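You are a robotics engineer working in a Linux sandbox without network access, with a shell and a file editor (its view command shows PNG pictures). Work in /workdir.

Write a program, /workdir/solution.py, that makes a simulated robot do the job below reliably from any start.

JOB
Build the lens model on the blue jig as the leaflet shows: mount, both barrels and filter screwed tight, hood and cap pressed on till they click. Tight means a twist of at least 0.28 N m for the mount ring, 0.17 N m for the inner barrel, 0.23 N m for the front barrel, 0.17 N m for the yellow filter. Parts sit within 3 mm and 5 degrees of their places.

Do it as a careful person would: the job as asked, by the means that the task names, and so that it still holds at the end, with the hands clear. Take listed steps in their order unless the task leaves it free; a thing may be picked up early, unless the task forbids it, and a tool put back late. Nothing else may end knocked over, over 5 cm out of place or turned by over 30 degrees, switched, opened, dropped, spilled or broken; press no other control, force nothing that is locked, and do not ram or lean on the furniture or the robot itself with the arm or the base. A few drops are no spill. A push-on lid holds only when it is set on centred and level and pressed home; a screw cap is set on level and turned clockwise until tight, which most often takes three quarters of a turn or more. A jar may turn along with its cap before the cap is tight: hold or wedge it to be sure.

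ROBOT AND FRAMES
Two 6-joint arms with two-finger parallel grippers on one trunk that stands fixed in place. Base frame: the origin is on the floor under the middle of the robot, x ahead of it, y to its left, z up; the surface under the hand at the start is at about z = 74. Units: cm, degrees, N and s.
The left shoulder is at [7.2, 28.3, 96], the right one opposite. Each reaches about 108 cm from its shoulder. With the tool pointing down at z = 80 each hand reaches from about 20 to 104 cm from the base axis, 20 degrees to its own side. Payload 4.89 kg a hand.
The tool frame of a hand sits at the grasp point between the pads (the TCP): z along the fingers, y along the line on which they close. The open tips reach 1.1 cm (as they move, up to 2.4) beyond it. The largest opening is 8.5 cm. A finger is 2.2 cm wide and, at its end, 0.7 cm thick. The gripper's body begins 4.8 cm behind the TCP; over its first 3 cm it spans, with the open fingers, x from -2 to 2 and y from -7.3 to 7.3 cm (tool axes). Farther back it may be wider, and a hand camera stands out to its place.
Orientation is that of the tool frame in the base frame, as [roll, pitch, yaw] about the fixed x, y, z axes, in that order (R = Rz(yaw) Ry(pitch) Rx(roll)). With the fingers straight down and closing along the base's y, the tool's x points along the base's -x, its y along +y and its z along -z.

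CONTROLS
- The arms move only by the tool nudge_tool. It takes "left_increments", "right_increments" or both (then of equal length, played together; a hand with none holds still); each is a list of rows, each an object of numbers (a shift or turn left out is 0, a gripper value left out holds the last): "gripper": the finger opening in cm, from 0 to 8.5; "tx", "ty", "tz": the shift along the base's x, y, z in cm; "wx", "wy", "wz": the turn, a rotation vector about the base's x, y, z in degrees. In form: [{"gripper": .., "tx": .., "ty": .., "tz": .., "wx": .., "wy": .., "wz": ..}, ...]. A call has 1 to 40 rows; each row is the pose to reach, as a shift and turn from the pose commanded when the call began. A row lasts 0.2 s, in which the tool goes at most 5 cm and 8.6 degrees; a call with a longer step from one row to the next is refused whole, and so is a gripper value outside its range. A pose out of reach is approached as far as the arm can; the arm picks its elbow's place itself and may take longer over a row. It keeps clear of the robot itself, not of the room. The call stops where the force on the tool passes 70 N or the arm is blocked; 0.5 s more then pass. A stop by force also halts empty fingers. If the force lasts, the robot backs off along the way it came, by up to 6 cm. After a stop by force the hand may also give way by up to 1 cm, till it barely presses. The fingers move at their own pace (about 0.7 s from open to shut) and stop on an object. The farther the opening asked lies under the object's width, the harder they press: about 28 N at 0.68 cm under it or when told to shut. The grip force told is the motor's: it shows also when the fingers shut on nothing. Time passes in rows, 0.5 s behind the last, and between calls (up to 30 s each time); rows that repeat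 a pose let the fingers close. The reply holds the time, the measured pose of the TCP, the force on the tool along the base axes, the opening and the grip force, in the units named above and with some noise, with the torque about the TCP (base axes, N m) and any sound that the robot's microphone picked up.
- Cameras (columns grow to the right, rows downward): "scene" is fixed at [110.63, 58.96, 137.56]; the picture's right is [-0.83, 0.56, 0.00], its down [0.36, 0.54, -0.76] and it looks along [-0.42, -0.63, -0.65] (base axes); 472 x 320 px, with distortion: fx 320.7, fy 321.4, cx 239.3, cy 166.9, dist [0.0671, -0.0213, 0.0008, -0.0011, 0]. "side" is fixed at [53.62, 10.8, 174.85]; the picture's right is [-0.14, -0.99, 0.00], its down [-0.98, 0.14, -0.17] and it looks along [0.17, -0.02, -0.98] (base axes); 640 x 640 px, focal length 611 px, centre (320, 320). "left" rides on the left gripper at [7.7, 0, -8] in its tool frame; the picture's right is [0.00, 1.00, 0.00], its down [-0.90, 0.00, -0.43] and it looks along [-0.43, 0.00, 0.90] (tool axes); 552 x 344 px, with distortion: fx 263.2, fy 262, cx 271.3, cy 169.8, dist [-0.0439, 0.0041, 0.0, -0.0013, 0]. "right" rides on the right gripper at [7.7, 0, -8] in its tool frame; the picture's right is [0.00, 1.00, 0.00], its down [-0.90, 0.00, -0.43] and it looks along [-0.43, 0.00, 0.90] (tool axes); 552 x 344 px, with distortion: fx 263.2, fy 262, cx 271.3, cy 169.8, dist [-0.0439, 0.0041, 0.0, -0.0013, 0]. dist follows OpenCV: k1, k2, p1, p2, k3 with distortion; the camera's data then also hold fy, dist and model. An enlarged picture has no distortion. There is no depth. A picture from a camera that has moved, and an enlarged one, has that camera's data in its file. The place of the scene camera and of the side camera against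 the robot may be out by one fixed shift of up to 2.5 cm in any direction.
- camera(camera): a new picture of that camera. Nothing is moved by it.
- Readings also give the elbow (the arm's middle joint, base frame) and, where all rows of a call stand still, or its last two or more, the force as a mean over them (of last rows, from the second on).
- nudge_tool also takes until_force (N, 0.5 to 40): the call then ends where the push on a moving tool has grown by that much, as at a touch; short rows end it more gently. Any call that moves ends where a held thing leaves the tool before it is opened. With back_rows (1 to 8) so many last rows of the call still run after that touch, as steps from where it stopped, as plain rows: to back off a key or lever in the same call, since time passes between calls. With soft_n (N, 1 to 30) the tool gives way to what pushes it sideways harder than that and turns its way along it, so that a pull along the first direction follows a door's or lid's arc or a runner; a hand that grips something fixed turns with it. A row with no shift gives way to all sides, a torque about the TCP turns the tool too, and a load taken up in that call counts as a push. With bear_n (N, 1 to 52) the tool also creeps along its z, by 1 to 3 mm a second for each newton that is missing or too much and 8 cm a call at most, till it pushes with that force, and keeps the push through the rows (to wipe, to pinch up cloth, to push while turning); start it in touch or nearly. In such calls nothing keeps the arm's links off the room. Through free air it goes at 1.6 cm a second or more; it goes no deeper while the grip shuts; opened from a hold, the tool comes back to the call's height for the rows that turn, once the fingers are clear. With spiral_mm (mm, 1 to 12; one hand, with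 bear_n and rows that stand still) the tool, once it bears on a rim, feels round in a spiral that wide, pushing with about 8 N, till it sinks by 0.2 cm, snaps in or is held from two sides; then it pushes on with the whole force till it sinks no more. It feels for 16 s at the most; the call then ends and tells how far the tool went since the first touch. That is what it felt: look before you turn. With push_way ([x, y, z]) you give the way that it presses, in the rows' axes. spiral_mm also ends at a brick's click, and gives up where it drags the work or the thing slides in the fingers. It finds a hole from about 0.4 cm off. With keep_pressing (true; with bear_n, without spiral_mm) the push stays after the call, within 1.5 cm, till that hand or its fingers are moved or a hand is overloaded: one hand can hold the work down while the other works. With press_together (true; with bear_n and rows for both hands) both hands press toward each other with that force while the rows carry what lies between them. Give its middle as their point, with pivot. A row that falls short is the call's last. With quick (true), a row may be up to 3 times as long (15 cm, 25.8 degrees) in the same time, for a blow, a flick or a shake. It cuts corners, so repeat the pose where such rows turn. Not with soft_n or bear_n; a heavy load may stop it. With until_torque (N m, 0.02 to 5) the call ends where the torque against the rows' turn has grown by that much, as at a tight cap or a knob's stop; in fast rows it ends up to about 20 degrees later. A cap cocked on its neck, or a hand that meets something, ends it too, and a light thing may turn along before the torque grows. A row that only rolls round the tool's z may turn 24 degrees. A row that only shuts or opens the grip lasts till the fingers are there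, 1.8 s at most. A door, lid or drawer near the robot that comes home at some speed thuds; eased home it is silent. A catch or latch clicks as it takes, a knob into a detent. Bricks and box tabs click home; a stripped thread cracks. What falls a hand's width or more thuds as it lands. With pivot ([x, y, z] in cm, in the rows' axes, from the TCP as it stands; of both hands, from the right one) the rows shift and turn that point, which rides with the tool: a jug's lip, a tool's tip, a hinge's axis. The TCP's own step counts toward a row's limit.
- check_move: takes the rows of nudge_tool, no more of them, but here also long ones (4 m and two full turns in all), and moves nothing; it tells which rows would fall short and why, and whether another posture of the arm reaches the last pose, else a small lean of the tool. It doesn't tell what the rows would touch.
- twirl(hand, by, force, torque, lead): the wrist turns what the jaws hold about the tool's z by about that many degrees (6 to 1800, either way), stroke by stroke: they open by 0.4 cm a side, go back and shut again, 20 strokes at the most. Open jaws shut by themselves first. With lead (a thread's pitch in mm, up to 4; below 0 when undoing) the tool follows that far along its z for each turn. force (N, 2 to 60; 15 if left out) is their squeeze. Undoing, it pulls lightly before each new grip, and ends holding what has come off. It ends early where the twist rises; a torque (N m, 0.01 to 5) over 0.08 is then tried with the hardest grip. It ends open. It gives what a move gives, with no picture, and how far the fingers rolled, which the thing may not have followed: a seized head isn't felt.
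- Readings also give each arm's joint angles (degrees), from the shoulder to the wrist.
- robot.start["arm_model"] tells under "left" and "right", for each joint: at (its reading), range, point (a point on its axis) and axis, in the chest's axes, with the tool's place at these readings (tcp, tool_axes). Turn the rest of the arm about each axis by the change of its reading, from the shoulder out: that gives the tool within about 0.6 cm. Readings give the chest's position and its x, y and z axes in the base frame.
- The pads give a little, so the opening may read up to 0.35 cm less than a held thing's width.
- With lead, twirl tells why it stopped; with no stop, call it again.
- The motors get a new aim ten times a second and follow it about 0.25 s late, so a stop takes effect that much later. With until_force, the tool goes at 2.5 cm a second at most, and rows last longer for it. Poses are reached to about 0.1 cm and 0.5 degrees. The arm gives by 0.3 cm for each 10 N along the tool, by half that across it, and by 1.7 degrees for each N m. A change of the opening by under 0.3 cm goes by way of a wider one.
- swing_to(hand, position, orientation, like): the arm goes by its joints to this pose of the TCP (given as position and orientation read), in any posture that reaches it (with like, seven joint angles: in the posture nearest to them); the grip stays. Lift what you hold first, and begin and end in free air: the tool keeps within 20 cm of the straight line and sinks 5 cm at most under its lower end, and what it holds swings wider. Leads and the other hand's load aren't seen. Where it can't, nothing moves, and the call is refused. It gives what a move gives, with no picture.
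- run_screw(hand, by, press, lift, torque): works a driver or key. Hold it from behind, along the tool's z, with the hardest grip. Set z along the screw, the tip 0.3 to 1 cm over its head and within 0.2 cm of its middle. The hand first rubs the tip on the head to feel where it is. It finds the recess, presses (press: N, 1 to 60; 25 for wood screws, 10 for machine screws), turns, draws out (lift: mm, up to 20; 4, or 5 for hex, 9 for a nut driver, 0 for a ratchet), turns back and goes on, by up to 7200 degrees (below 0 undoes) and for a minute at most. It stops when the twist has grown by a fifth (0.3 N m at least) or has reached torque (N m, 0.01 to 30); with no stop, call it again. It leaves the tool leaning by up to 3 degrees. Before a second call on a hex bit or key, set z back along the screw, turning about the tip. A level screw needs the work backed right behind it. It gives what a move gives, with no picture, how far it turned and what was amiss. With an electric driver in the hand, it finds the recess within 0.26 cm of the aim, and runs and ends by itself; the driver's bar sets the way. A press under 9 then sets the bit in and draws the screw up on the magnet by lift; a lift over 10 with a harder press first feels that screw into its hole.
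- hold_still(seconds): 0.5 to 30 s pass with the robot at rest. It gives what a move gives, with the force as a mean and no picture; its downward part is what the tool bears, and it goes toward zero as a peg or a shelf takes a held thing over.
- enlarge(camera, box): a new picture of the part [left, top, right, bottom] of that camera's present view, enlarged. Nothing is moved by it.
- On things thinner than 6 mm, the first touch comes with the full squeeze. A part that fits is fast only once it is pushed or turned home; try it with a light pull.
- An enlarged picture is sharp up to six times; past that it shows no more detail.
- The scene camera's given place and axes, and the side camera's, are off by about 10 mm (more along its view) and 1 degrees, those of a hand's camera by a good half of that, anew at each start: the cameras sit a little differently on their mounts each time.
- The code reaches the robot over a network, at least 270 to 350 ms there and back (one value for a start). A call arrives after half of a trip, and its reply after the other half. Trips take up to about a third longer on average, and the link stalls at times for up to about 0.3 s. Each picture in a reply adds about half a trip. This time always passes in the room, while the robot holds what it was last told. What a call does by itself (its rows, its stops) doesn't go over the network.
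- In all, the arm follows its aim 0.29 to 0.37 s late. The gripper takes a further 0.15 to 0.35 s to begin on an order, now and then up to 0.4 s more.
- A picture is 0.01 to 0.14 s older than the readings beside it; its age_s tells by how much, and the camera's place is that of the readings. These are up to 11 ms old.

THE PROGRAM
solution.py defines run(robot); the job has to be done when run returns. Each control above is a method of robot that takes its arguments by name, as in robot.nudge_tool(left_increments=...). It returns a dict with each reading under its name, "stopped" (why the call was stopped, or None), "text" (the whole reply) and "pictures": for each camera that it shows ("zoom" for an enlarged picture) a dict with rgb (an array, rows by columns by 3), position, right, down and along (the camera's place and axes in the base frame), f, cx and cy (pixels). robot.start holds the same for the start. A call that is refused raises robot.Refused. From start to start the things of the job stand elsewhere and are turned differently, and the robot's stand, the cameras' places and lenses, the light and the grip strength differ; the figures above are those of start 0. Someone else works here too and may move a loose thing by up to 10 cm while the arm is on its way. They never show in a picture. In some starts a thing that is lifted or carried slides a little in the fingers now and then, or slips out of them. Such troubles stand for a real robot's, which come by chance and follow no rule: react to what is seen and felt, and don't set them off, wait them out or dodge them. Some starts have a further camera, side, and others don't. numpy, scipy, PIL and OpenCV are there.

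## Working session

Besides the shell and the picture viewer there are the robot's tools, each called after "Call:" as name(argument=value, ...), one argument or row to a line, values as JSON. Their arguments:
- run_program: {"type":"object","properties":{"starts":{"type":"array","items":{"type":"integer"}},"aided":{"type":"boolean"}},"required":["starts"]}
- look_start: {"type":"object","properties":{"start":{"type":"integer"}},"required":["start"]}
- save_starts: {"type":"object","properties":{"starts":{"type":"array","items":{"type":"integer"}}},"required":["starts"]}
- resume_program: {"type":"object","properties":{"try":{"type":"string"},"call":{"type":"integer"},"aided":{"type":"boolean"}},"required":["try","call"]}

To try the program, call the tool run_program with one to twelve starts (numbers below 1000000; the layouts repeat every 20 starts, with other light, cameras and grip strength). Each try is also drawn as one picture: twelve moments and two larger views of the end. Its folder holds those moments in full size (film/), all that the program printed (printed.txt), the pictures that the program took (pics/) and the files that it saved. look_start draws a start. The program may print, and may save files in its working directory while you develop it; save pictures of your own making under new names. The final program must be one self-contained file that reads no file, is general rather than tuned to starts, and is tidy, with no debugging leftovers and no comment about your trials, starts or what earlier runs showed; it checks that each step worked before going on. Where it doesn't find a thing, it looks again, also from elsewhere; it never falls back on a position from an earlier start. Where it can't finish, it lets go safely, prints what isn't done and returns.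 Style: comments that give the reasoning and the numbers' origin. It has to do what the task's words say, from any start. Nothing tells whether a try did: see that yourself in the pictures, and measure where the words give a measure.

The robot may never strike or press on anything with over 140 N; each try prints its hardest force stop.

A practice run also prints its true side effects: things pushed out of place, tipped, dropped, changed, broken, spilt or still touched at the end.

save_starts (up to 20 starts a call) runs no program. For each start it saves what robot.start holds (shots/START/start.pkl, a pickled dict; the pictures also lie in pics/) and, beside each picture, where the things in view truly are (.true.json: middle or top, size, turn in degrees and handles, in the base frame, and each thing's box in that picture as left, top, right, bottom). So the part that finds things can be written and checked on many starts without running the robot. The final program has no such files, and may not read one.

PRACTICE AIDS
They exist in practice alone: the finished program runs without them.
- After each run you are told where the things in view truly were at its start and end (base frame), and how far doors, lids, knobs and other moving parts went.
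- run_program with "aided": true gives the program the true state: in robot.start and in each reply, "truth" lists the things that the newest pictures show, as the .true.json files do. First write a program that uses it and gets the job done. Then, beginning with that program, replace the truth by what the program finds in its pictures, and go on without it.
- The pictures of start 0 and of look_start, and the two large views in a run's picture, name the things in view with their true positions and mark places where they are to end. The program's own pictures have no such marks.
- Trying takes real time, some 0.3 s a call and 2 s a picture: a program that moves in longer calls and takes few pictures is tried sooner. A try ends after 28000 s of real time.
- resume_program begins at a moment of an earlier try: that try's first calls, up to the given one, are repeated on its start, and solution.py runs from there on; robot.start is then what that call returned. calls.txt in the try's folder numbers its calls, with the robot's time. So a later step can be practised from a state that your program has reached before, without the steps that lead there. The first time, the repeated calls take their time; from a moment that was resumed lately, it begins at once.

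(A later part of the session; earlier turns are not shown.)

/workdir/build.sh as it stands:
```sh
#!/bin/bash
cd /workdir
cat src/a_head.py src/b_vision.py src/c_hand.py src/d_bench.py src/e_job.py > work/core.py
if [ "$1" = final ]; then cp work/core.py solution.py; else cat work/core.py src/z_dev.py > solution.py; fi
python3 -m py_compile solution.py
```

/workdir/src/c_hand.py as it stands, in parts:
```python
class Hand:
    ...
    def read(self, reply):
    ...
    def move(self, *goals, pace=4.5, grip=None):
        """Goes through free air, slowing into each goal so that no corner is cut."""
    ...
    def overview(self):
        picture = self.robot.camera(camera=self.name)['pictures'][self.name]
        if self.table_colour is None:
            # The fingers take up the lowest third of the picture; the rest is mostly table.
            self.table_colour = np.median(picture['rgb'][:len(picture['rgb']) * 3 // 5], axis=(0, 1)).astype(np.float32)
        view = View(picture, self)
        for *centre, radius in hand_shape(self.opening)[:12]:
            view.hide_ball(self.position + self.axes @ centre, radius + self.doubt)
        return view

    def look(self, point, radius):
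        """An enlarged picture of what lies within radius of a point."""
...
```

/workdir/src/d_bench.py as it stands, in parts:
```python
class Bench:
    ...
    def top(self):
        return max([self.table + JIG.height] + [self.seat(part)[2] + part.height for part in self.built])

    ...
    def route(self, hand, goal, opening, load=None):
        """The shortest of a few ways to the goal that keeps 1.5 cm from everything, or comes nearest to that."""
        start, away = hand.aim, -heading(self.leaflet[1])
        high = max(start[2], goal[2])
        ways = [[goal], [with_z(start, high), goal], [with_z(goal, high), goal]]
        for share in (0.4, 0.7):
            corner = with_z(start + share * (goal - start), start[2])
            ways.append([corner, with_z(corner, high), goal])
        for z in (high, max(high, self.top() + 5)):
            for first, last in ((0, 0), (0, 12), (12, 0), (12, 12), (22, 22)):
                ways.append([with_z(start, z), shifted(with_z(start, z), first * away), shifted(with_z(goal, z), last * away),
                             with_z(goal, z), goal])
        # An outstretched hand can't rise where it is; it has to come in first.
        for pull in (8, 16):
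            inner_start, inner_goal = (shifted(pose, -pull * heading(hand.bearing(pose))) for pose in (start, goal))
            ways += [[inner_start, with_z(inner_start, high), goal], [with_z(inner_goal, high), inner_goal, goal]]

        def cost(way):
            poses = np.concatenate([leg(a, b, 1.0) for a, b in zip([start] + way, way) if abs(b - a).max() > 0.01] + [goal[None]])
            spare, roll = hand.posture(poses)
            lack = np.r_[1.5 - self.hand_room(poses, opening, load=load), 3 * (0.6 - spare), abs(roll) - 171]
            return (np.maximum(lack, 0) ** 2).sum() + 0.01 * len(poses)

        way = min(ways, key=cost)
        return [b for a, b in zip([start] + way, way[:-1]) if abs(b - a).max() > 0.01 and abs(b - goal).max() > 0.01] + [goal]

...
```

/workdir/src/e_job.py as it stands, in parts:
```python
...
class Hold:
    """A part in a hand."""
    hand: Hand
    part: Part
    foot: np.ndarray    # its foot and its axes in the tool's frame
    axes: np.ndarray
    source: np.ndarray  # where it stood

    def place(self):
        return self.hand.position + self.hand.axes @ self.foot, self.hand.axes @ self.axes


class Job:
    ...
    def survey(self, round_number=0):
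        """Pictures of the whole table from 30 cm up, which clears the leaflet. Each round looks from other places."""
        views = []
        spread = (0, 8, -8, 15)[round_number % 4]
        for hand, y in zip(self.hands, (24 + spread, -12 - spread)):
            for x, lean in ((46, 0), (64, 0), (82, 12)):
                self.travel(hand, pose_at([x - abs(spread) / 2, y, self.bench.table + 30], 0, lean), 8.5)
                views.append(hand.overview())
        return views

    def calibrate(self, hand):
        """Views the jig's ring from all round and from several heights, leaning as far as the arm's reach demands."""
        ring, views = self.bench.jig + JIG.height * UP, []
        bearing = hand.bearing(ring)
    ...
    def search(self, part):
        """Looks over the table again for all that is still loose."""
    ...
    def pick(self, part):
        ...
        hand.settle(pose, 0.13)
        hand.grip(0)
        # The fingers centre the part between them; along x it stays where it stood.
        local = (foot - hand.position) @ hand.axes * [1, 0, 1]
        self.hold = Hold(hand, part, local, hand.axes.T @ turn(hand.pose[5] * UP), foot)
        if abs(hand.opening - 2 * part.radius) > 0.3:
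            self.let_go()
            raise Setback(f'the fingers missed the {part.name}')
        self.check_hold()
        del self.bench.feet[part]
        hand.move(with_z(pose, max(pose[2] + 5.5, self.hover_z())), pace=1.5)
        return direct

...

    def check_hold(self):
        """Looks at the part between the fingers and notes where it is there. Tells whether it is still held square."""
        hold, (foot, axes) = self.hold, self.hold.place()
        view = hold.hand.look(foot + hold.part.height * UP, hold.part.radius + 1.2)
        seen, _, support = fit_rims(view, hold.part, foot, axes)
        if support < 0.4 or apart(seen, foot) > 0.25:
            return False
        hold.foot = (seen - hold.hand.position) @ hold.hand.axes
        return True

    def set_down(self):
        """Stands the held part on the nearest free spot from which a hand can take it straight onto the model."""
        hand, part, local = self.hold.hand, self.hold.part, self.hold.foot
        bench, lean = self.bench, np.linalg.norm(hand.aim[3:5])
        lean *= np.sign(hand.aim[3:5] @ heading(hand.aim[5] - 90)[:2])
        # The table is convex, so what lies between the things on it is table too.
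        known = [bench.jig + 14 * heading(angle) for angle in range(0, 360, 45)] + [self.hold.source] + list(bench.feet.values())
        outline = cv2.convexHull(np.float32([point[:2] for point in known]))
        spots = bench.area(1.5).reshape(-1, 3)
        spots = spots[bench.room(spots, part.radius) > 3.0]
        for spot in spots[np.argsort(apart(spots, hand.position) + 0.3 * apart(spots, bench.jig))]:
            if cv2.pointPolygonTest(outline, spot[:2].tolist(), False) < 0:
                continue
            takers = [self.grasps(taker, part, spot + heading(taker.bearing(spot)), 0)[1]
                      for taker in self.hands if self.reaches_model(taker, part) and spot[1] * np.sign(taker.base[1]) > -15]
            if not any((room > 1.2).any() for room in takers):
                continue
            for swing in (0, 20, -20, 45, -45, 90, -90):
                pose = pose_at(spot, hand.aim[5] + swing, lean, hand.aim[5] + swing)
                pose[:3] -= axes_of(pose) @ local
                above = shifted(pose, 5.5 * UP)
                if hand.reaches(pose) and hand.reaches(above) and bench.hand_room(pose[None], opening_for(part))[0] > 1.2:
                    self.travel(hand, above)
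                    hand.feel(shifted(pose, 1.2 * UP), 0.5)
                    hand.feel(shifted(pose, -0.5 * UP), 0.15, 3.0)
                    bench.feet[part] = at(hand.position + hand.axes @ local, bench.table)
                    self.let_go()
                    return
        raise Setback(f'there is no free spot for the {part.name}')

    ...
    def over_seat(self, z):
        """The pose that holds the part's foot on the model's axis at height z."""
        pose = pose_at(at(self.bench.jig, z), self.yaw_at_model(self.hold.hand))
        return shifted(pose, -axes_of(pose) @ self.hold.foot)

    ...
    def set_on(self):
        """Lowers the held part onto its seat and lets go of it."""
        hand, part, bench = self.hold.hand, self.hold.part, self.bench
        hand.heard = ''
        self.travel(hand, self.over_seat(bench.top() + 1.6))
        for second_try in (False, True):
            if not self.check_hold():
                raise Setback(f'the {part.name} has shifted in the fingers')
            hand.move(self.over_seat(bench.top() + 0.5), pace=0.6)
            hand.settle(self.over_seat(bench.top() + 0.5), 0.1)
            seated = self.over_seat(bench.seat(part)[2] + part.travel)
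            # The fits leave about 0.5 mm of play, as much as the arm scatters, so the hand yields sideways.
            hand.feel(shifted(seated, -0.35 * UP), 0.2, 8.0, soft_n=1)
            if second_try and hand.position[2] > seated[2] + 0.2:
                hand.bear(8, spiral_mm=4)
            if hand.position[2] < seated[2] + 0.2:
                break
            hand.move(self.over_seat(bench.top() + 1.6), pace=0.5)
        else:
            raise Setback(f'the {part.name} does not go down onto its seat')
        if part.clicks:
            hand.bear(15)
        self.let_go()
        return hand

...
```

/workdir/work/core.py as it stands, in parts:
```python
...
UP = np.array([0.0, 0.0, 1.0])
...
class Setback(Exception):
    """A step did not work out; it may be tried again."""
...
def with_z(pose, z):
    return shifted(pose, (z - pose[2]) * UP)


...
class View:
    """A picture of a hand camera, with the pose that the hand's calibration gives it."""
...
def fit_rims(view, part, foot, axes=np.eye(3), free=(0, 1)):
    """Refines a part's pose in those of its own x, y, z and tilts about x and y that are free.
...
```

View /workdir/work/m.png

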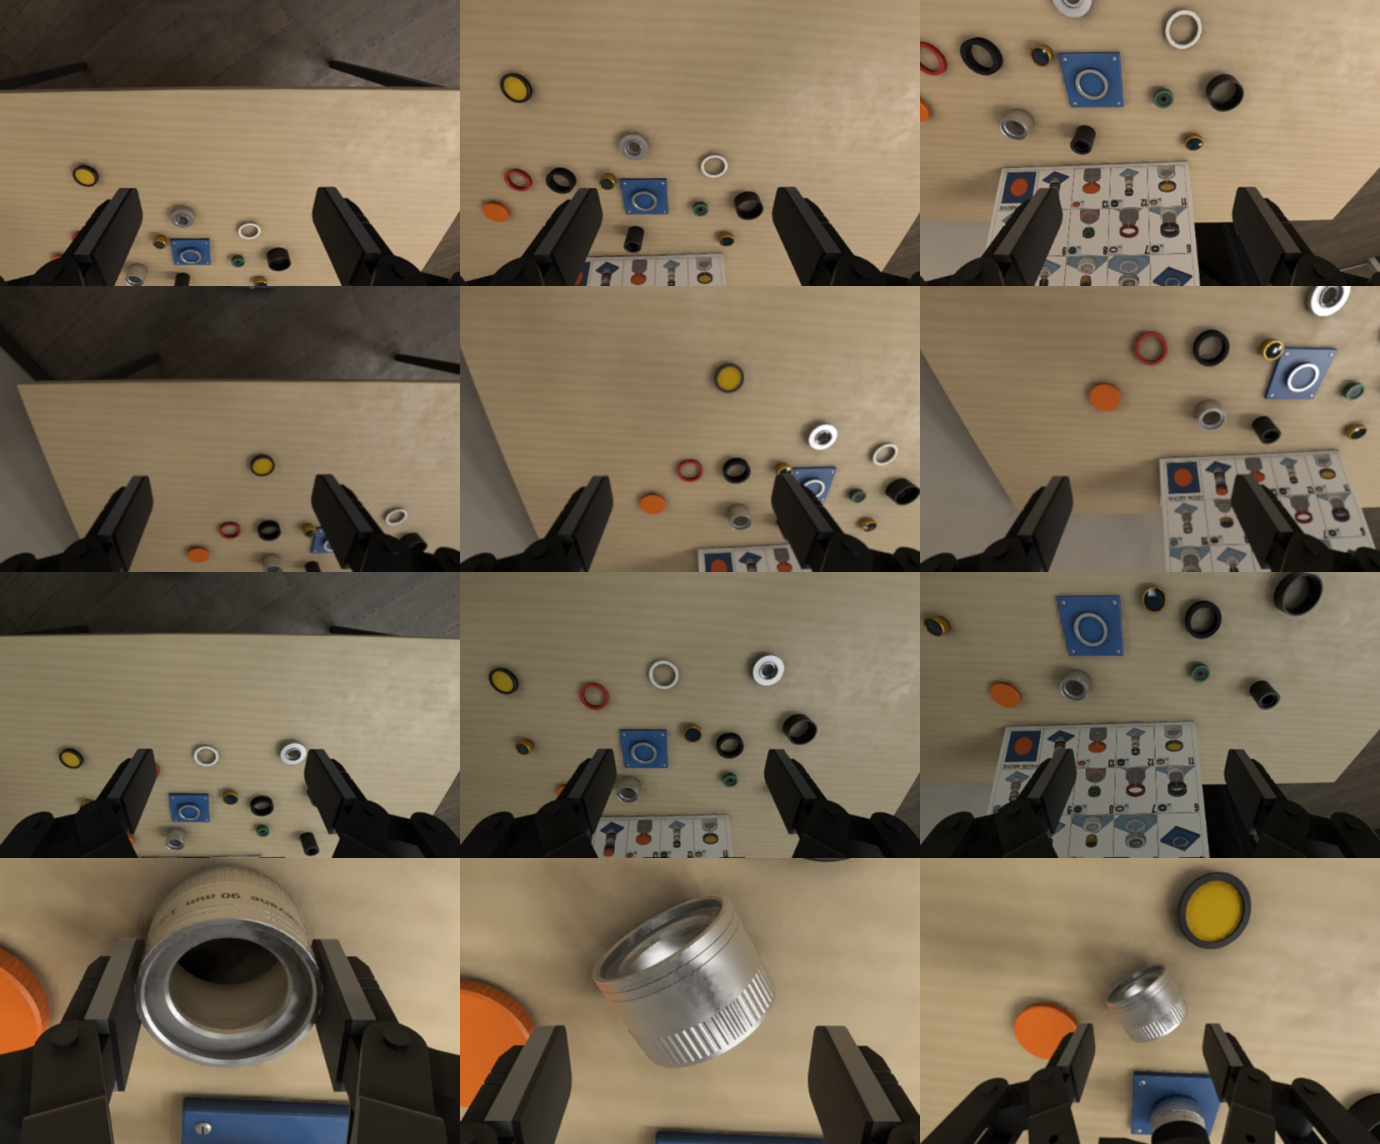

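```bash
cd /workdir; cat > work/t3.py <<'E'
import re,glob,sys
for run in sorted(glob.glob(sys.argv[1])):
    L=open(run+'/log.txt').read().split('\n')
    print(run)
    last=None; row=''
    for l in L:
        if '=====' in l:
            if row: print(row)
            row='  '+l.split('=====')[1][:11].ljust(12)
        m=re.search(r'picture \d+ (\w+)',l)
        if m: last=m.group(1)
        m=re.search(r'fit .*change \[(.*?)\].*support (\S+)',l)
        if m and last in('check_hold','check_seat'):
            c=[float(x) for x in m.group(1).split()]
            row+=f' {last[6]}({c[0]:.2f},{c[1]:.2f}|{m.group(2)})'
        if '!!' in l: row+=' !!'+l.split('!!')[1][:40]
    print(row)
E
python3 work/t3.py 'runs/013_start[14689]' | cut -c1-200 | uniq | head -90
```

```text
runs/013_start1
   mount ring  h(0.00,0.09|0.58) h(-0.05,-0.00|0.51) s(-0.03,-0.01|0.48)
   small lens  h(0.02,0.08|0.67) h(0.03,-0.00|0.66) s(-0.01,-0.02|0.72)
   inner barr  h(0.04,0.08|0.61) h(-0.02,0.04|0.56) s(0.03,-0.01|0.76)
   scale ring  h(-0.02,0.11|0.92) h(0.07,-0.02|0.81) s(-0.08,-0.02|0.42)
   focus ring  h(0.03,0.11|0.52) h(-0.01,-0.03|0.46) s(0.04,-0.06|0.53)
   aperture r  h(0.02,0.08|0.87) h(-0.01,-0.01|0.85) s(0.00,-0.04|0.56)
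   iris unit   h(-0.01,0.07|0.63) h(0.00,0.03|0.62) s(0.09,-0.05|0.64)
   large lens  h(0.00,0.09|0.68) h(0.01,0.01|0.69) s(0.01,-0.10|0.79)
   front barr  h(0.02,0.07|0.53) h(-0.05,0.03|0.62) s(-0.00,0.01|0.79)
   yellow fil  h(0.01,0.06|0.74) h(-0.04,0.06|0.80) s(-0.07,-0.00|0.71)
   lens hood   h(0.02,0.06|0.51) h(-0.05,0.06|0.56) s(0.07,-0.00|0.63)
   hood cap    h(0.05,0.07|0.76) !! set_on the left hand did not get throug
   hood cap    h(0.03,0.08|0.79) h(0.08,0.03|0.69) s(0.02,-0.03|0.88)
runs/013_start4
   mount ring  h(-0.03,-0.02|0.50) h(-0.00,0.00|0.47) s(0.06,-0.04|0.51)
   small lens  h(0.01,0.06|0.67) h(-0.04,0.04|0.67) s(-0.05,-0.06|0.63)
   inner barr  h(-0.02,0.08|0.46) h(0.03,-0.02|0.57) s(0.00,-0.05|0.80)
   scale ring  h(0.03,0.01|0.90) h(0.01,0.03|0.91) h(0.02,-0.00|0.80) s(0.03,0.06|0.41)
   focus ring  h(0.00,0.01|0.51) h(-0.04,0.01|0.51) s(0.04,-0.01|0.52)
   aperture r  h(0.03,-0.03|0.79) !! set_down the right hand did not get thr
   aperture r  h(-0.02,0.01|0.83) h(0.02,0.01|0.86) s(0.04,0.00|0.52)
   iris unit   h(-0.00,0.01|0.62) h(0.01,0.00|0.66) s(0.06,-0.03|0.67)
   large lens  h(0.02,0.03|0.69) h(-0.00,0.01|0.76) s(0.01,-0.02|0.83)
   front barr  h(0.01,0.07|0.67) h(0.02,-0.00|0.62) !! set_on the left hand did not get throug
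   front barr  !! pick the front barrel is not where it w
runs/013_start6
   mount ring  h(0.01,0.04|0.48) h(-0.06,0.02|0.47) s(0.06,0.00|0.57)
   small lens  h(0.01,0.07|0.56) h(0.03,0.07|0.63) h(-0.02,-0.03|0.62) s(0.02,0.03|0.69)
   inner barr  h(0.03,0.08|0.74) h(-0.03,-0.03|0.51) s(0.03,-0.01|0.80)
   scale ring  h(0.06,0.06|0.93) h(-0.03,0.01|0.68) s(-0.02,-0.08|0.37)
   focus ring  h(0.05,0.09|0.53) h(-0.04,-0.00|0.46) s(0.02,-0.05|0.48)
   aperture r  h(0.02,0.09|0.81) h(-0.02,-0.07|0.82) s(0.08,-0.00|0.50)
   iris unit   h(0.05,0.06|0.62) !! set_on the left hand did not get throug
   iris unit   h(-0.01,0.07|0.68) h(0.05,-0.01|0.68) s(0.06,0.02|0.67)
   large lens  h(0.01,-0.02|0.63) h(0.03,0.03|0.68) s(0.07,-0.01|0.79)
   front barr  h(-0.03,-0.05|0.67) h(-0.01,-0.05|0.65) h(-0.03,-0.01|0.67) s(0.02,-0.00|0.71)
   yellow fil  h(0.05,0.09|0.68) h(0.00,-0.02|0.73) s(-0.05,-0.05|0.76)
   lens hood   h(0.04,-0.09|0.62) h(0.01,0.01|0.68) s(-0.00,-0.06|0.66)
   hood cap    h(-0.02,-0.09|0.80) h(0.07,0.05|0.79) h(-0.04,0.05|0.63) s(0.04,-0.02|0.86)
runs/013_start8
   mount ring  h(-0.03,0.03|0.49) h(-0.01,0.01|0.50) s(0.04,-0.01|0.51)
   small lens  h(-0.11,0.09|0.62) h(0.02,0.01|0.63) s(-0.00,-0.14|0.52)
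   inner barr  h(-0.10,0.07|0.62) h(-0.02,0.00|0.74) s(0.02,0.00|0.81)
   scale ring  h(-0.00,0.06|0.89) h(0.00,-0.04|0.78) s(-0.03,0.02|0.45)
   focus ring  h(0.03,0.08|0.57) h(-0.04,0.00|0.49) s(0.03,-0.01|0.49)
   aperture r  h(-0.01,-0.01|0.80) h(-0.02,0.02|0.74) s(-0.02,-0.02|0.51)
   iris unit   h(-0.02,0.01|0.72) h(0.01,-0.02|0.70) s(0.04,-0.02|0.69)
   large lens  h(-0.02,-0.02|0.68) h(-0.05,0.02|0.71) s(0.07,-0.02|0.76)
   front barr  h(-0.01,-0.02|0.67) h(0.02,0.02|0.63) s(-0.00,0.02|0.75)
   yellow fil  h(0.01,0.08|0.74) h(0.01,-0.02|0.73) s(-0.04,0.06|0.82)
   lens hood   h(0.08,0.06|0.62) h(-0.06,0.01|0.55) s(-0.04,0.01|0.48)
   hood cap    h(0.02,-0.05|0.68) h(0.00,0.06|0.59) s(-0.07,-0.05|0.81)
runs/013_start9
   mount ring  h(0.17,-0.02|0.47) h(0.06,-0.00|0.45) h(-0.09,-0.03|0.46) s(-0.07,-0.05|0.44)
   small lens  h(0.01,0.00|0.54) h(0.02,0.02|0.52) s(0.01,-0.01|0.64)
   inner barr  h(0.04,0.06|0.70) h(-0.01,0.00|0.76) s(-0.01,0.01|0.82)
   scale ring  h(-0.03,0.05|0.92) h(0.02,-0.00|0.80) s(-0.03,0.01|0.36)
   focus ring  h(0.02,0.09|0.51) h(-0.02,0.00|0.51) s(-0.01,-0.02|0.54)
   aperture r  h(0.04,-0.02|0.79) h(0.00,-0.01|0.74) s(0.05,-0.00|0.57)
   iris unit   h(0.04,-0.03|0.62) h(-0.00,0.02|0.63) s(0.04,-0.03|0.61)
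   large lens  h(0.05,-0.02|0.66) h(-0.01,0.03|0.68) s(0.03,0.02|0.76)
   front barr  h(-0.01,-0.00|0.58) h(0.04,-0.01|0.55) s(-0.01,-0.09|0.77)
   yellow fil  h(-0.00,0.02|0.71) h(0.00,0.01|0.71) s(-0.07,-0.00|0.65)
   lens hood   h(0.02,0.01|0.63) h(0.02,0.03|0.63) s(0.05,-0.01|0.71)
   hood cap    h(-0.02,0.13|0.78) h(-0.07,-0.04|0.72) s(-0.00,0.05|0.92)
```

```bash
cd /workdir; grep -n -B9 -A3 "left the tool" runs/013_start4/log.txt | cut -c1-250 | tail -32; head -5 runs/013_start4/calls.txt; ls runs/013_start4 runs/013_start4/film
```

```text
128-[ 413.2   466] grasp aperture ring right [ 87.24 -23.02  76.23   0.    -0.     3.9 ] False room [12.25]
129-[ 424.3   474]    picture 40 sight
130-[ 424.3   474]    match aperture ring 0.88 [ 87.43 -23.07  74.01] moved [ 0.19 -0.05]
131-[ 424.3   474]    fit aperture ring (0, 1) [ 87.41 -23.08  74.01] change [-0.02 -0.01  0.  ] [0. 0.] support 0.82 ('true', [87.4, -23.1, 74.5], [74.0, 75.0], 0)
132-[ 428.9   476]    play right {'until_force': 6.0} grip None pose [ 87.47 -23.15  76.34  -0.01   0.1    4.2 ] off [ 0.06 -0.07  0.11] F [0.3, -0.2, 0.5] w 6.73 0.0  
133-[ 430.0   476]    settled [ 0.05 -0.07 -0.   -0.01  0.1  -0.2 ]
134-[ 432.5   478]    play right {} grip 0 pose [ 87.46 -23.14  76.18  -0.01   0.1    3.7 ] off [ 0.03 -0.02 -0.05] F [-0.6, 0.4, 0.6] w 5.19 38.3  
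135-[ 432.5   479]    picture 41 check_hold
136-[ 432.5   479]    fit aperture ring (0, 1) [ 87.45 -23.17  74.01] change [ 0.03 -0.03 -0.  ] [0. 0.] support 0.79 ('true', [87.4, -23.1, 74.5], [74.0, 75.1], 0)
137:[ 438.7   483]    play right {} grip None pose [79.46 -9.96 81.74 -0.   -0.    3.7 ] off [-0.05  0.01  0.06] F [0.1, 0.6, -1.4] w 0.0 21.7 stopped in row 9 (right hand): the held thing left the tool; the commanded pose is now the measured one 
138:[ 438.7   483]   !! set_down the right hand did not get through (stopped in row 9 (right hand): the held thing left the tool; the commanded pose is now the measured one)
139-[ 440.0   484]    play right {} grip 0 pose [79.46 -9.97 81.73 -0.   -0.    3.7 ] off [ 0.   -0.01 -0.01] F [-0.4, -0.1, 0.3] w 0.0 21.9  
140-[ 440.0   484] ===== aperture ring
141-[ 446.4   488]    picture 42 survey
--
208-[ 594.2   618] grasp front barrel left [70.45  6.46 77.89  0.   -0.    3.61] True room [2.81]
209-[ 602.8   623]    picture 62 sight
210-[ 602.8   623]    match front barrel 0.77 [70.39  6.48 74.01] moved [-0.06  0.02]
211-[ 602.8   623]    fit front barrel (0, 1) [70.44  6.49 74.01] change [0.05 0.01 0.  ] [0. 0.] support 0.77 ('true', [70.4, 6.5, 75.7], [74.0, 77.5], 0)
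212-[ 607.6   625]    play left {'until_force': 6.0} grip None pose [70.45  6.36 77.91 -0.08 -0.31  3.9 ] off [ 0.01 -0.13  0.02] F [0.1, 0.5, -0.3] w 6.38 0.1  
213-[ 608.7   626]    settled [ 0.05 -0.01 -0.08 -0.08 -0.31  0.29]
214-[ 611.2   628]    play left {} grip 0 pose [70.44  6.48 77.82  0.01 -0.1   3.7 ] off [-0.03 -0.   -0.03] F [0.7, -0.7, 0.0] w 5.0 38.4  
215-[ 611.2   629]    picture 63 check_hold
216-[ 611.2   629]    fit front barrel (0, 1) [70.47  6.48 74.01] change [ 0.02 -0.    0.  ] [0. 0.] support 0.62 ('true', [70.4, 6.5, 75.7], [74.0, 77.5], 0)
217:[ 616.2   632]    play left {} grip None pose [75.03 11.64 88.58 -0.09 -0.11  3.7 ] off [-8.03  1.62 -0.34] F [0.1, 0.1, 0.4] w 0.0 28.5 stopped in row 7 (left hand): the held thing left the tool; the commanded pose is now the measured one 
218:[ 616.2   632]   !! set_on the left hand did not get through (stopped in row 7 (left hand): the held thing left the tool; the commanded pose is now the measured one)
219-[ 617.6   633]    play left {} grip 0 pose [75.03 11.62 88.6  -0.09 -0.11  3.7 ] off [ 0.   -0.02  0.02] F [-0.2, 0.2, 0.9] w 0.0 28.6  
220-[ 617.6   633] ===== front barrel
221-[ 620.7   636]    picture 64 survey
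1 2.8 s nudge_tool
2 5.2 s nudge_tool
3 5.5 s camera
4 8.2 s nudge_tool
5 8.6 s camera
runs/013_start4:
calls.txt
film
film.png
log.txt
pics
printed.txt
solution.py
views.pkl

runs/013_start4/film:
00_0s.png
01_24s.png
02_52s.png
03_85s.png
04_134s.png
05_185s.png
06_292s.png
07_380s.png
08_479s.png
09_591s.png
10_732s.png
11_878s.png
```

```bash
cd /workdir; cat > work/t4.py <<'E'
import re,glob,sys
for run in sorted(glob.glob(sys.argv[1])):
    L=open(run+'/log.txt').read().split('\n')
    last=None; row=[]; tw={}; part=None
    for l in L:
        if '=====' in l: part=l.split('=====')[1].strip()
        m=re.search(r'picture \d+ (\w+)',l)
        if m: last=m.group(1)
        m=re.search(r"fit .*?\) \[(.*?)\] change.*'true', \[(.*?)\], \[(.*?)\], (\d+)",l)
        if m and last=='check_hold':
            f=[float(x) for x in m.group(1).split()]; c=[float(x) for x in m.group(2).split(',')]; z=float(m.group(3).split(',')[0])
            if f[2]>75 and (abs(z-f[2])>0.13 or int(m.group(4))>1 or abs(f[0]-c[0])>.15 or abs(f[1]-c[1])>.15): row.append(f'{part} dz {z-f[2]:.2f} dxy {c[0]-f[0]:.2f} {c[1]-f[1]:.2f} tilt {m.group(4)}')
        m=re.search(r'fingers rolled: (\S+)',l)
        if m: tw.setdefault(part[:5],[]).append(m.group(1).strip("',"))
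    print(run,row,tw)
E
python3 work/t4.py 'runs/01[13]_start*'; grep -h twirl runs/013_start8/log.txt | cut -c1-420 | head -4;  grep -n -A8 "===== small" runs/013_start7/log.txt | cut -c1-200 | head -30
```

```text
runs/011_start0 ['mount ring dz 0.28 dxy -0.19 -0.02 tilt 0', 'small lens cell dz -0.15 dxy 0.04 0.01 tilt 1', 'inner barrel dz 0.49 dxy -0.70 -0.06 tilt 0', 'scale ring dz 0.45 dxy -0.41 0.01 tilt 0', 'focus ring dz 0.40 dxy -0.41 0.05 tilt 0', 'iris unit dz -0.16 dxy 0.03 0.09 tilt 0', 'large lens cell dz -0.20 dxy 0.07 0.04 tilt 1', 'lens hood dz 0.33 dxy -0.49 0.02 tilt 0', 'hood cap dz 0.24 dxy -0.25 -0.03 tilt 0'] {'mount': ['111.0'], 'inner': ['1070.0', '11.0'], 'front': ['1050.0', '128.0'], 'yello': ['703.0', '1.0']}
runs/011_start14 ['small lens cell dz -0.16 dxy 0.25 0.28 tilt 1', 'scale ring dz 0.50 dxy -0.43 0.02 tilt 0', 'focus ring dz -0.52 dxy 0.58 0.11 tilt 0', 'aperture ring dz 0.33 dxy -0.23 0.00 tilt 0', 'iris unit dz 0.32 dxy -0.27 0.08 tilt 0', 'large lens cell dz -0.33 dxy 0.31 -0.02 tilt 1', 'front barrel dz 0.54 dxy -0.53 0.07 tilt 0', 'yellow filter dz -0.17 dxy 0.27 -0.10 tilt 0', 'lens hood dz 0.17 dxy -0.12 0.11 tilt 0', 'hood cap dz -0.35 dxy 0.35 -0.18 tilt 1'] {'mount': ['81.0'], 'inner': ['1070.0', '0.0'], 'front': ['1060.0', '109.0'], 'yello': ['707.0']}
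runs/011_start3 ['mount ring dz -0.20 dxy 0.09 0.00 tilt 0', 'small lens cell dz 0.55 dxy -0.26 0.53 tilt 0', 'inner barrel dz 0.61 dxy -0.38 0.89 tilt 1', 'scale ring dz 0.40 dxy -0.07 0.35 tilt 1', 'focus ring dz 0.38 dxy -0.03 0.42 tilt 1', 'aperture ring dz 0.23 dxy 0.00 0.23 tilt 0', 'iris unit dz 0.39 dxy -0.06 0.40 tilt 0', 'large lens cell dz 0.47 dxy -0.01 0.56 tilt 1'] {'mount': ['85.0'], 'inner': ['1000.0', '84.0'], 'front': ['1020.0', '131.0'], 'yello': ['721.0']}
runs/011_start7 [] {}
runs/013_start1 ['scale ring dz 0.00 dxy -0.15 -0.10 tilt 0', 'iris unit dz -0.03 dxy -0.16 -0.06 tilt 0'] {'mount': ['172.0'], 'inner': ['1060.0', '7.0'], 'front': ['1050.0', '180.0'], 'yello': ['705.0']}
runs/013_start2 ['iris unit dz -0.04 dxy -0.16 0.06 tilt 0'] {'mount': ['96.0'], 'inner': ['1070.0', '0.0'], 'front': ['1020.0', '125.0'], 'yello': ['700.0']}
runs/013_start4 [] {'mount': ['101.0'], 'inner': ['960.0', '112.0']}
runs/013_start5 [] {'mount': ['99.0'], 'inner': ['900.0', '128.0']}
runs/013_start6 [] {'mount': ['98.0'], 'inner': ['1060.0', '8.0'], 'front': ['910.0', '232.0'], 'yello': ['673.0']}
runs/013_start7 [] {'mount': ['87.0'], 'inner': ['1060.0', '9.0'], 'front': ['1070.0', '105.0'], 'yello': ['701.0']}
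runs/013_start8 ['iris unit dz 0.03 dxy -0.17 0.01 tilt 0'] {'mount': ['81.0'], 'inner': ['970.0', '113.0'], 'front': ['1070.0', '107.0'], 'yello': ['701.0']}
runs/013_start9 ['mount ring dz -0.03 dxy 0.17 -0.04 tilt 1', 'mount ring dz -0.26 dxy 0.05 -0.02 tilt 7', 'iris unit dz 0.03 dxy -0.18 0.07 tilt 0', 'large lens cell dz -0.01 dxy -0.18 0.04 tilt 0'] {'mount': ['108.0'], 'inner': ['1070.0', '0.0'], 'front': ['1000.0', '127.0'], 'yello': ['712.0']}
[ 144.8   192]    twirl 1440 [68.02, 5.02, 78.12] [-179.9, 0.2, 71.5] ['fingers rolled: 81.0', 'strokes: 3', 'stopped: the twist at the wrist rose to the torque asked for']
[ 217.2   355]    twirl 1440 [68.0, 5.01, 81.66] [179.1, 0.0, 4.6] ['fingers rolled: 970.0', 'strokes: 6']
[ 286.1   393]    twirl 1440 [68.01, 4.97, 81.85] [179.9, -0.1, 134.8] ['fingers rolled: 113.0', 'strokes: 3', 'stopped: the twist at the wrist rose to the torque asked for']
[ 497.0   683]    twirl 1440 [67.98, 4.97, 84.46] [-179.7, -0.7, 11.3] ['fingers rolled: 1070.0', 'strokes: 7']
59:[ 192.5   220] ===== small lens cell
60-[ 192.5   220] grasp small lens cell left [81.84 20.36 77.47  0.   -0.   70.85] True room [1.48]
61-[ 195.4   224]    picture 24 sight
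62-[ 195.4   224]    match small lens cell 0.03 [83.24 21.36 74.  ] moved [1.4 1. ]
63-[ 195.4   225]    picture 25 sight
64-[ 195.4   225]    match small lens cell 0.25 [90.08 17.08 74.  ] moved [ 6.84 -4.28]
65-[ 195.4   225]   !! pick the small lens cell is not where it was
66:[ 195.4   225] ===== small lens cell
67-[ 200.0   230]    picture 26 survey
68-[ 202.8   233]    picture 27 survey
69-[ 205.7   237]    picture 28 survey
70-[ 212.4   242]    picture 29 survey
71-[ 215.3   245]    picture 30 survey
72-[ 218.1   248]    picture 31 survey
73-[ 218.1   260] parts {'small lens cell': array([87.96, 25.22]), 'inner barrel': array([86.52, 35.66]), 'scale ring': array([70.32, 10.1 ]), 'focus ring': array([91.2 , 18.02]), 'aperture ring': arr
74-[ 218.1   260] grasp small lens cell left [87.96 25.22 77.47 -0.   -0.   -2.36] True room [1.9]
```

```bash
cd /workdir; grep -A32 "===== mount" runs/013_start9/log.txt | cut -c1-230 | head -34; cat runs/013_start9/printed.txt | head
```

```text
[  94.0   131] ===== mount ring
[  94.0   132] grasp mount ring right [ 76.98  -3.76  76.6    0.     0.   161.76] True room [3.32]
[ 116.8   145]    picture 18 sight
[ 116.8   145]    match mount ring 0.76 [77.12 -3.7  73.99] moved [0.14 0.06]
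[ 116.8   145]    fit mount ring (0, 1) [77.06 -3.68 73.99] change [-0.06  0.02  0.  ] [0. 0.] support 0.47 ('true', [77.0, -3.7, 74.9], [74.0, 75.9], 0)
[ 121.8   149]    play right {'until_force': 6.0} grip None pose [ 77.06  -3.67  76.54  -0.16   0.16 161.7 ] off [-0.    0.01 -0.06] F [0.1, 0.0, 0.0] w 6.81 0.0  
[ 121.8   149]    settled [-0.    0.01 -0.06 -0.16  0.16 -0.06]
[ 124.4   151]    play right {} grip 0 pose [ 77.06  -3.68  76.54  -0.16   0.16 161.7 ] off [-0.   -0.01 -0.03] F [0.1, 0.9, 0.2] w 5.44 37.8  
[ 124.4   153]    picture 19 check_hold
[ 124.4   154]    fit mount ring (0, 1) [76.9  -3.62 73.99] change [ 0.17 -0.02 -0.  ] [0. 0.] support 0.47 ('true', [77.0, -3.7, 75.0], [74.0, 75.9], 0)
[ 130.1   160]    picture 20 check_hold
[ 130.1   160]    fit mount ring (0, 1) [73.03 10.04 77.53] change [ 0.06 -0.   -0.  ] [0. 0.] support 0.45 ('true', [73.2, 10.0, 78.5], [77.5, 79.5], 1)
[ 132.0   162]    settled [-0.03  0.06 -0.01  0.13 -0.25 -0.01]
[ 134.2   165]    play right {'until_force': 8.0, 'soft_n': 1} grip None pose [ 73.23   9.96  78.21  -0.28   0.09 161.7 ] off [-0.05  0.03  0.62] F [-1.2, -0.4, -0.5] w 5.44 37.5 stopped in row 7 (right hand): the force on the too
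[ 136.1   168]    picture 21 check_hold
[ 136.1   168]    fit mount ring (0, 1) [73.25 10.02 77.46] change [-0.09 -0.03 -0.  ] [0. 0.] support 0.46 ('true', [73.3, 10.0, 78.4], [77.2, 79.7], 7)
[ 138.0   170]    settled [ 0.02  0.01  0.03  0.13 -0.25 -0.02]
[ 140.4   173]    play right {'until_force': 8.0, 'soft_n': 1} grip None pose [ 73.19   9.94  78.19   0.09  -0.03 161.7 ] off [0.01 0.   0.6 ] F [0.5, -0.2, 0.4] w 5.44 37.7 stopped in row 7 (right hand): the force on the tool cha
[ 145.6   181]    play right {'bear_n': 8, 'spiral_mm': 4} grip None pose [ 73.08   9.95  77.98   0.09  -0.03 161.7 ] off [-0.11  0.01 -0.21] F [-0.4, 0.4, 2.0] w 5.44 37.5 stopped in row 5 (right hand): it sank and bears again, o
[ 149.6   186]    picture 22 check_seat
[ 149.6   186]    fit mount ring (0, 1) [73.    9.97 75.39] change [-0.07 -0.05  0.  ] [0. 0.] support 0.44 ('true', [73.0, 10.0, 76.4], [75.4, 77.3], 0)
[ 154.8   189]    settled [-0.05 -0.03  0.03  0.09 -0.03  0.  ]
[ 154.8   214]    twirl 1440 [73.01, 10.0, 78.14] [179.3, 0.1, -76.9] ['fingers rolled: 108.0', 'strokes: 3', 'stopped: the twist at the wrist rose to the torque asked for']
[ 174.1   216] ===== small lens cell
[ 174.1   216] grasp small lens cell right [53.4   5.06 77.47  0.    0.   99.23] True room [3.81]
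[ 176.8   220]    picture 23 sight
[ 176.8   220]    match small lens cell 0.68 [53.52  5.18 73.99] moved [0.12 0.12]
[ 176.8   220]    fit small lens cell (0, 1) [53.49  5.11 73.99] change [-0.03 -0.07  0.  ] [0. 0.] support 0.56 ('true', [53.5, 5.1, 75.1], [74.0, 76.1], 0)
[ 181.3   222]    play right {'until_force': 6.0} grip None pose [53.49  5.14 77.48 -0.11  0.08 99.  ] off [0.   0.03 0.01] F [-0.2, 0.4, -0.4] w 4.58 0.1  
[ 181.3   222]    settled [ 0.    0.03  0.01 -0.11  0.08 -0.23]
[ 183.3   225]    play right {} grip 0 pose [53.49  5.14 77.48 -0.11  0.08 99.  ] off [0.   0.01 0.01] F [-0.1, -0.2, -0.8] w 3.09 37.6  
[ 183.3   226]    picture 24 check_hold
[ 183.3   226]    fit small lens cell (0, 1) [53.48  5.13 73.99] change [ 0.01  0.   -0.  ] [0. 0.] support 0.54 ('true', [53.5, 5.1, 75.1], [74.0, 76.1], 0)
```

```bash
cd /workdir; python3 - <<'E'
import re
def sub(path, old, new, count=1):
    s=open(path).read(); assert s.count(old)>=1, (path, old); open(path,'w').write(s.replace(old,new,count))
# table colour from all of a hand's survey pictures
sub('src/c_hand.py','''        picture = self.robot.camera(camera=self.name)['pictures'][self.name]
        if self.table_colour is None:
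            # The fingers take up the lowest third of the picture; the rest is mostly table.
            self.table_colour = np.median(picture['rgb'][:len(picture['rgb']) * 3 // 5], axis=(0, 1)).astype(np.float32)
        view = View(picture, self)
''','''        view = View(self.robot.camera(camera=self.name)['pictures'][self.name], self)
''')
sub('src/e_job.py','''                views.append(hand.overview())
        return views
''','''                views.append(hand.overview())
            # The fingers take up the lowest third of a picture. The rest is mostly table, or else floor in one of the three.
            colours = [np.median(view.picture['rgb'][:view.size[1] * 3 // 5], axis=(0, 1)) for view in views[-3:]]
            hand.table_colour = np.median(colours, axis=0).astype(np.float32)
        return views
''')
sub('src/d_bench.py','''        for share in (0.4, 0.7):
            corner = with_z(start + share * (goal - start), start[2])
''','''        for share in (0.4, 0.55, 0.7, 0.8):
            corner = with_z(start + share * (goal - start), start[2])
''')
sub('src/d_bench.py','''            return (np.maximum(lack, 0) ** 2).sum() + 0.01 * len(poses)
''','''            # A part is carried no higher than it has to be: 2 cm more height weigh as much as the way itself.
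            height = (poses[:, 2] - min(start[2], goal[2])).sum() / 2 if load else 0
            return (np.maximum(lack, 0) ** 2).sum() + 0.01 * (len(poses) + height)
''')
s=open('src/e_job.py').read()
a=s.index('    def check_hold(self):'); b=s.index('    def set_down(self):')
s=s[:a]+'''    def look_at_hold(self):
        """Where the picture shows the held part's foot, in the tool's frame, and how much of its rims fits."""
        hold, (foot, axes) = self.hold, self.hold.place()
        view = hold.hand.look(foot + hold.part.height * UP, hold.part.radius + 1.2)
        seen, _, support = fit_rims(view, hold.part, foot, axes)
        return (seen - hold.hand.position) @ hold.hand.axes, support

    def check_hold(self):
        """Compares the part in the fingers with how it looked there before it was lifted.

        The fit repeats to within 1 mm, and a tilt of 10 degrees halves the length of rim that fits.
        """
        seen, support = self.look_at_hold()
        if support < 0.6 * self.hold.first_support or np.linalg.norm(seen - self.hold.first_seen) > 0.17:
            raise Setback(f'the {self.hold.part.name} has shifted in the fingers')

'''+s[b:]
s=s.replace('''        self.check_hold()
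        del self.bench.feet[part]
''','''        # The pads give unevenly, which leaves the part up to 1 mm off their middle.
        self.hold.first_seen, self.hold.first_support = self.look_at_hold()
        self.hold.foot[1] = np.clip(self.hold.first_seen[1], -0.12, 0.12)
        del self.bench.feet[part]
''')
s=s.replace('''    source: np.ndarray  # where it stood
''','''    source: np.ndarray  # where it stood
    first_seen: np.ndarray = None  # what a look at it gave before it was lifted
    first_support: float = 0.0
''')
s=s.replace('''            if not self.check_hold():
                raise Setback(f'the {part.name} has shifted in the fingers')
''','''            self.check_hold()
''')
s=s.replace('''            hand.move(self.over_seat(bench.top() + 1.6), pace=0.5)
        else:''','''            hand.move(self.over_seat(bench.top() + 1.6), pace=0.5)
        else:''')
open('src/e_job.py','w').write(s)
E
./build.sh
```

```text
(no output)
```

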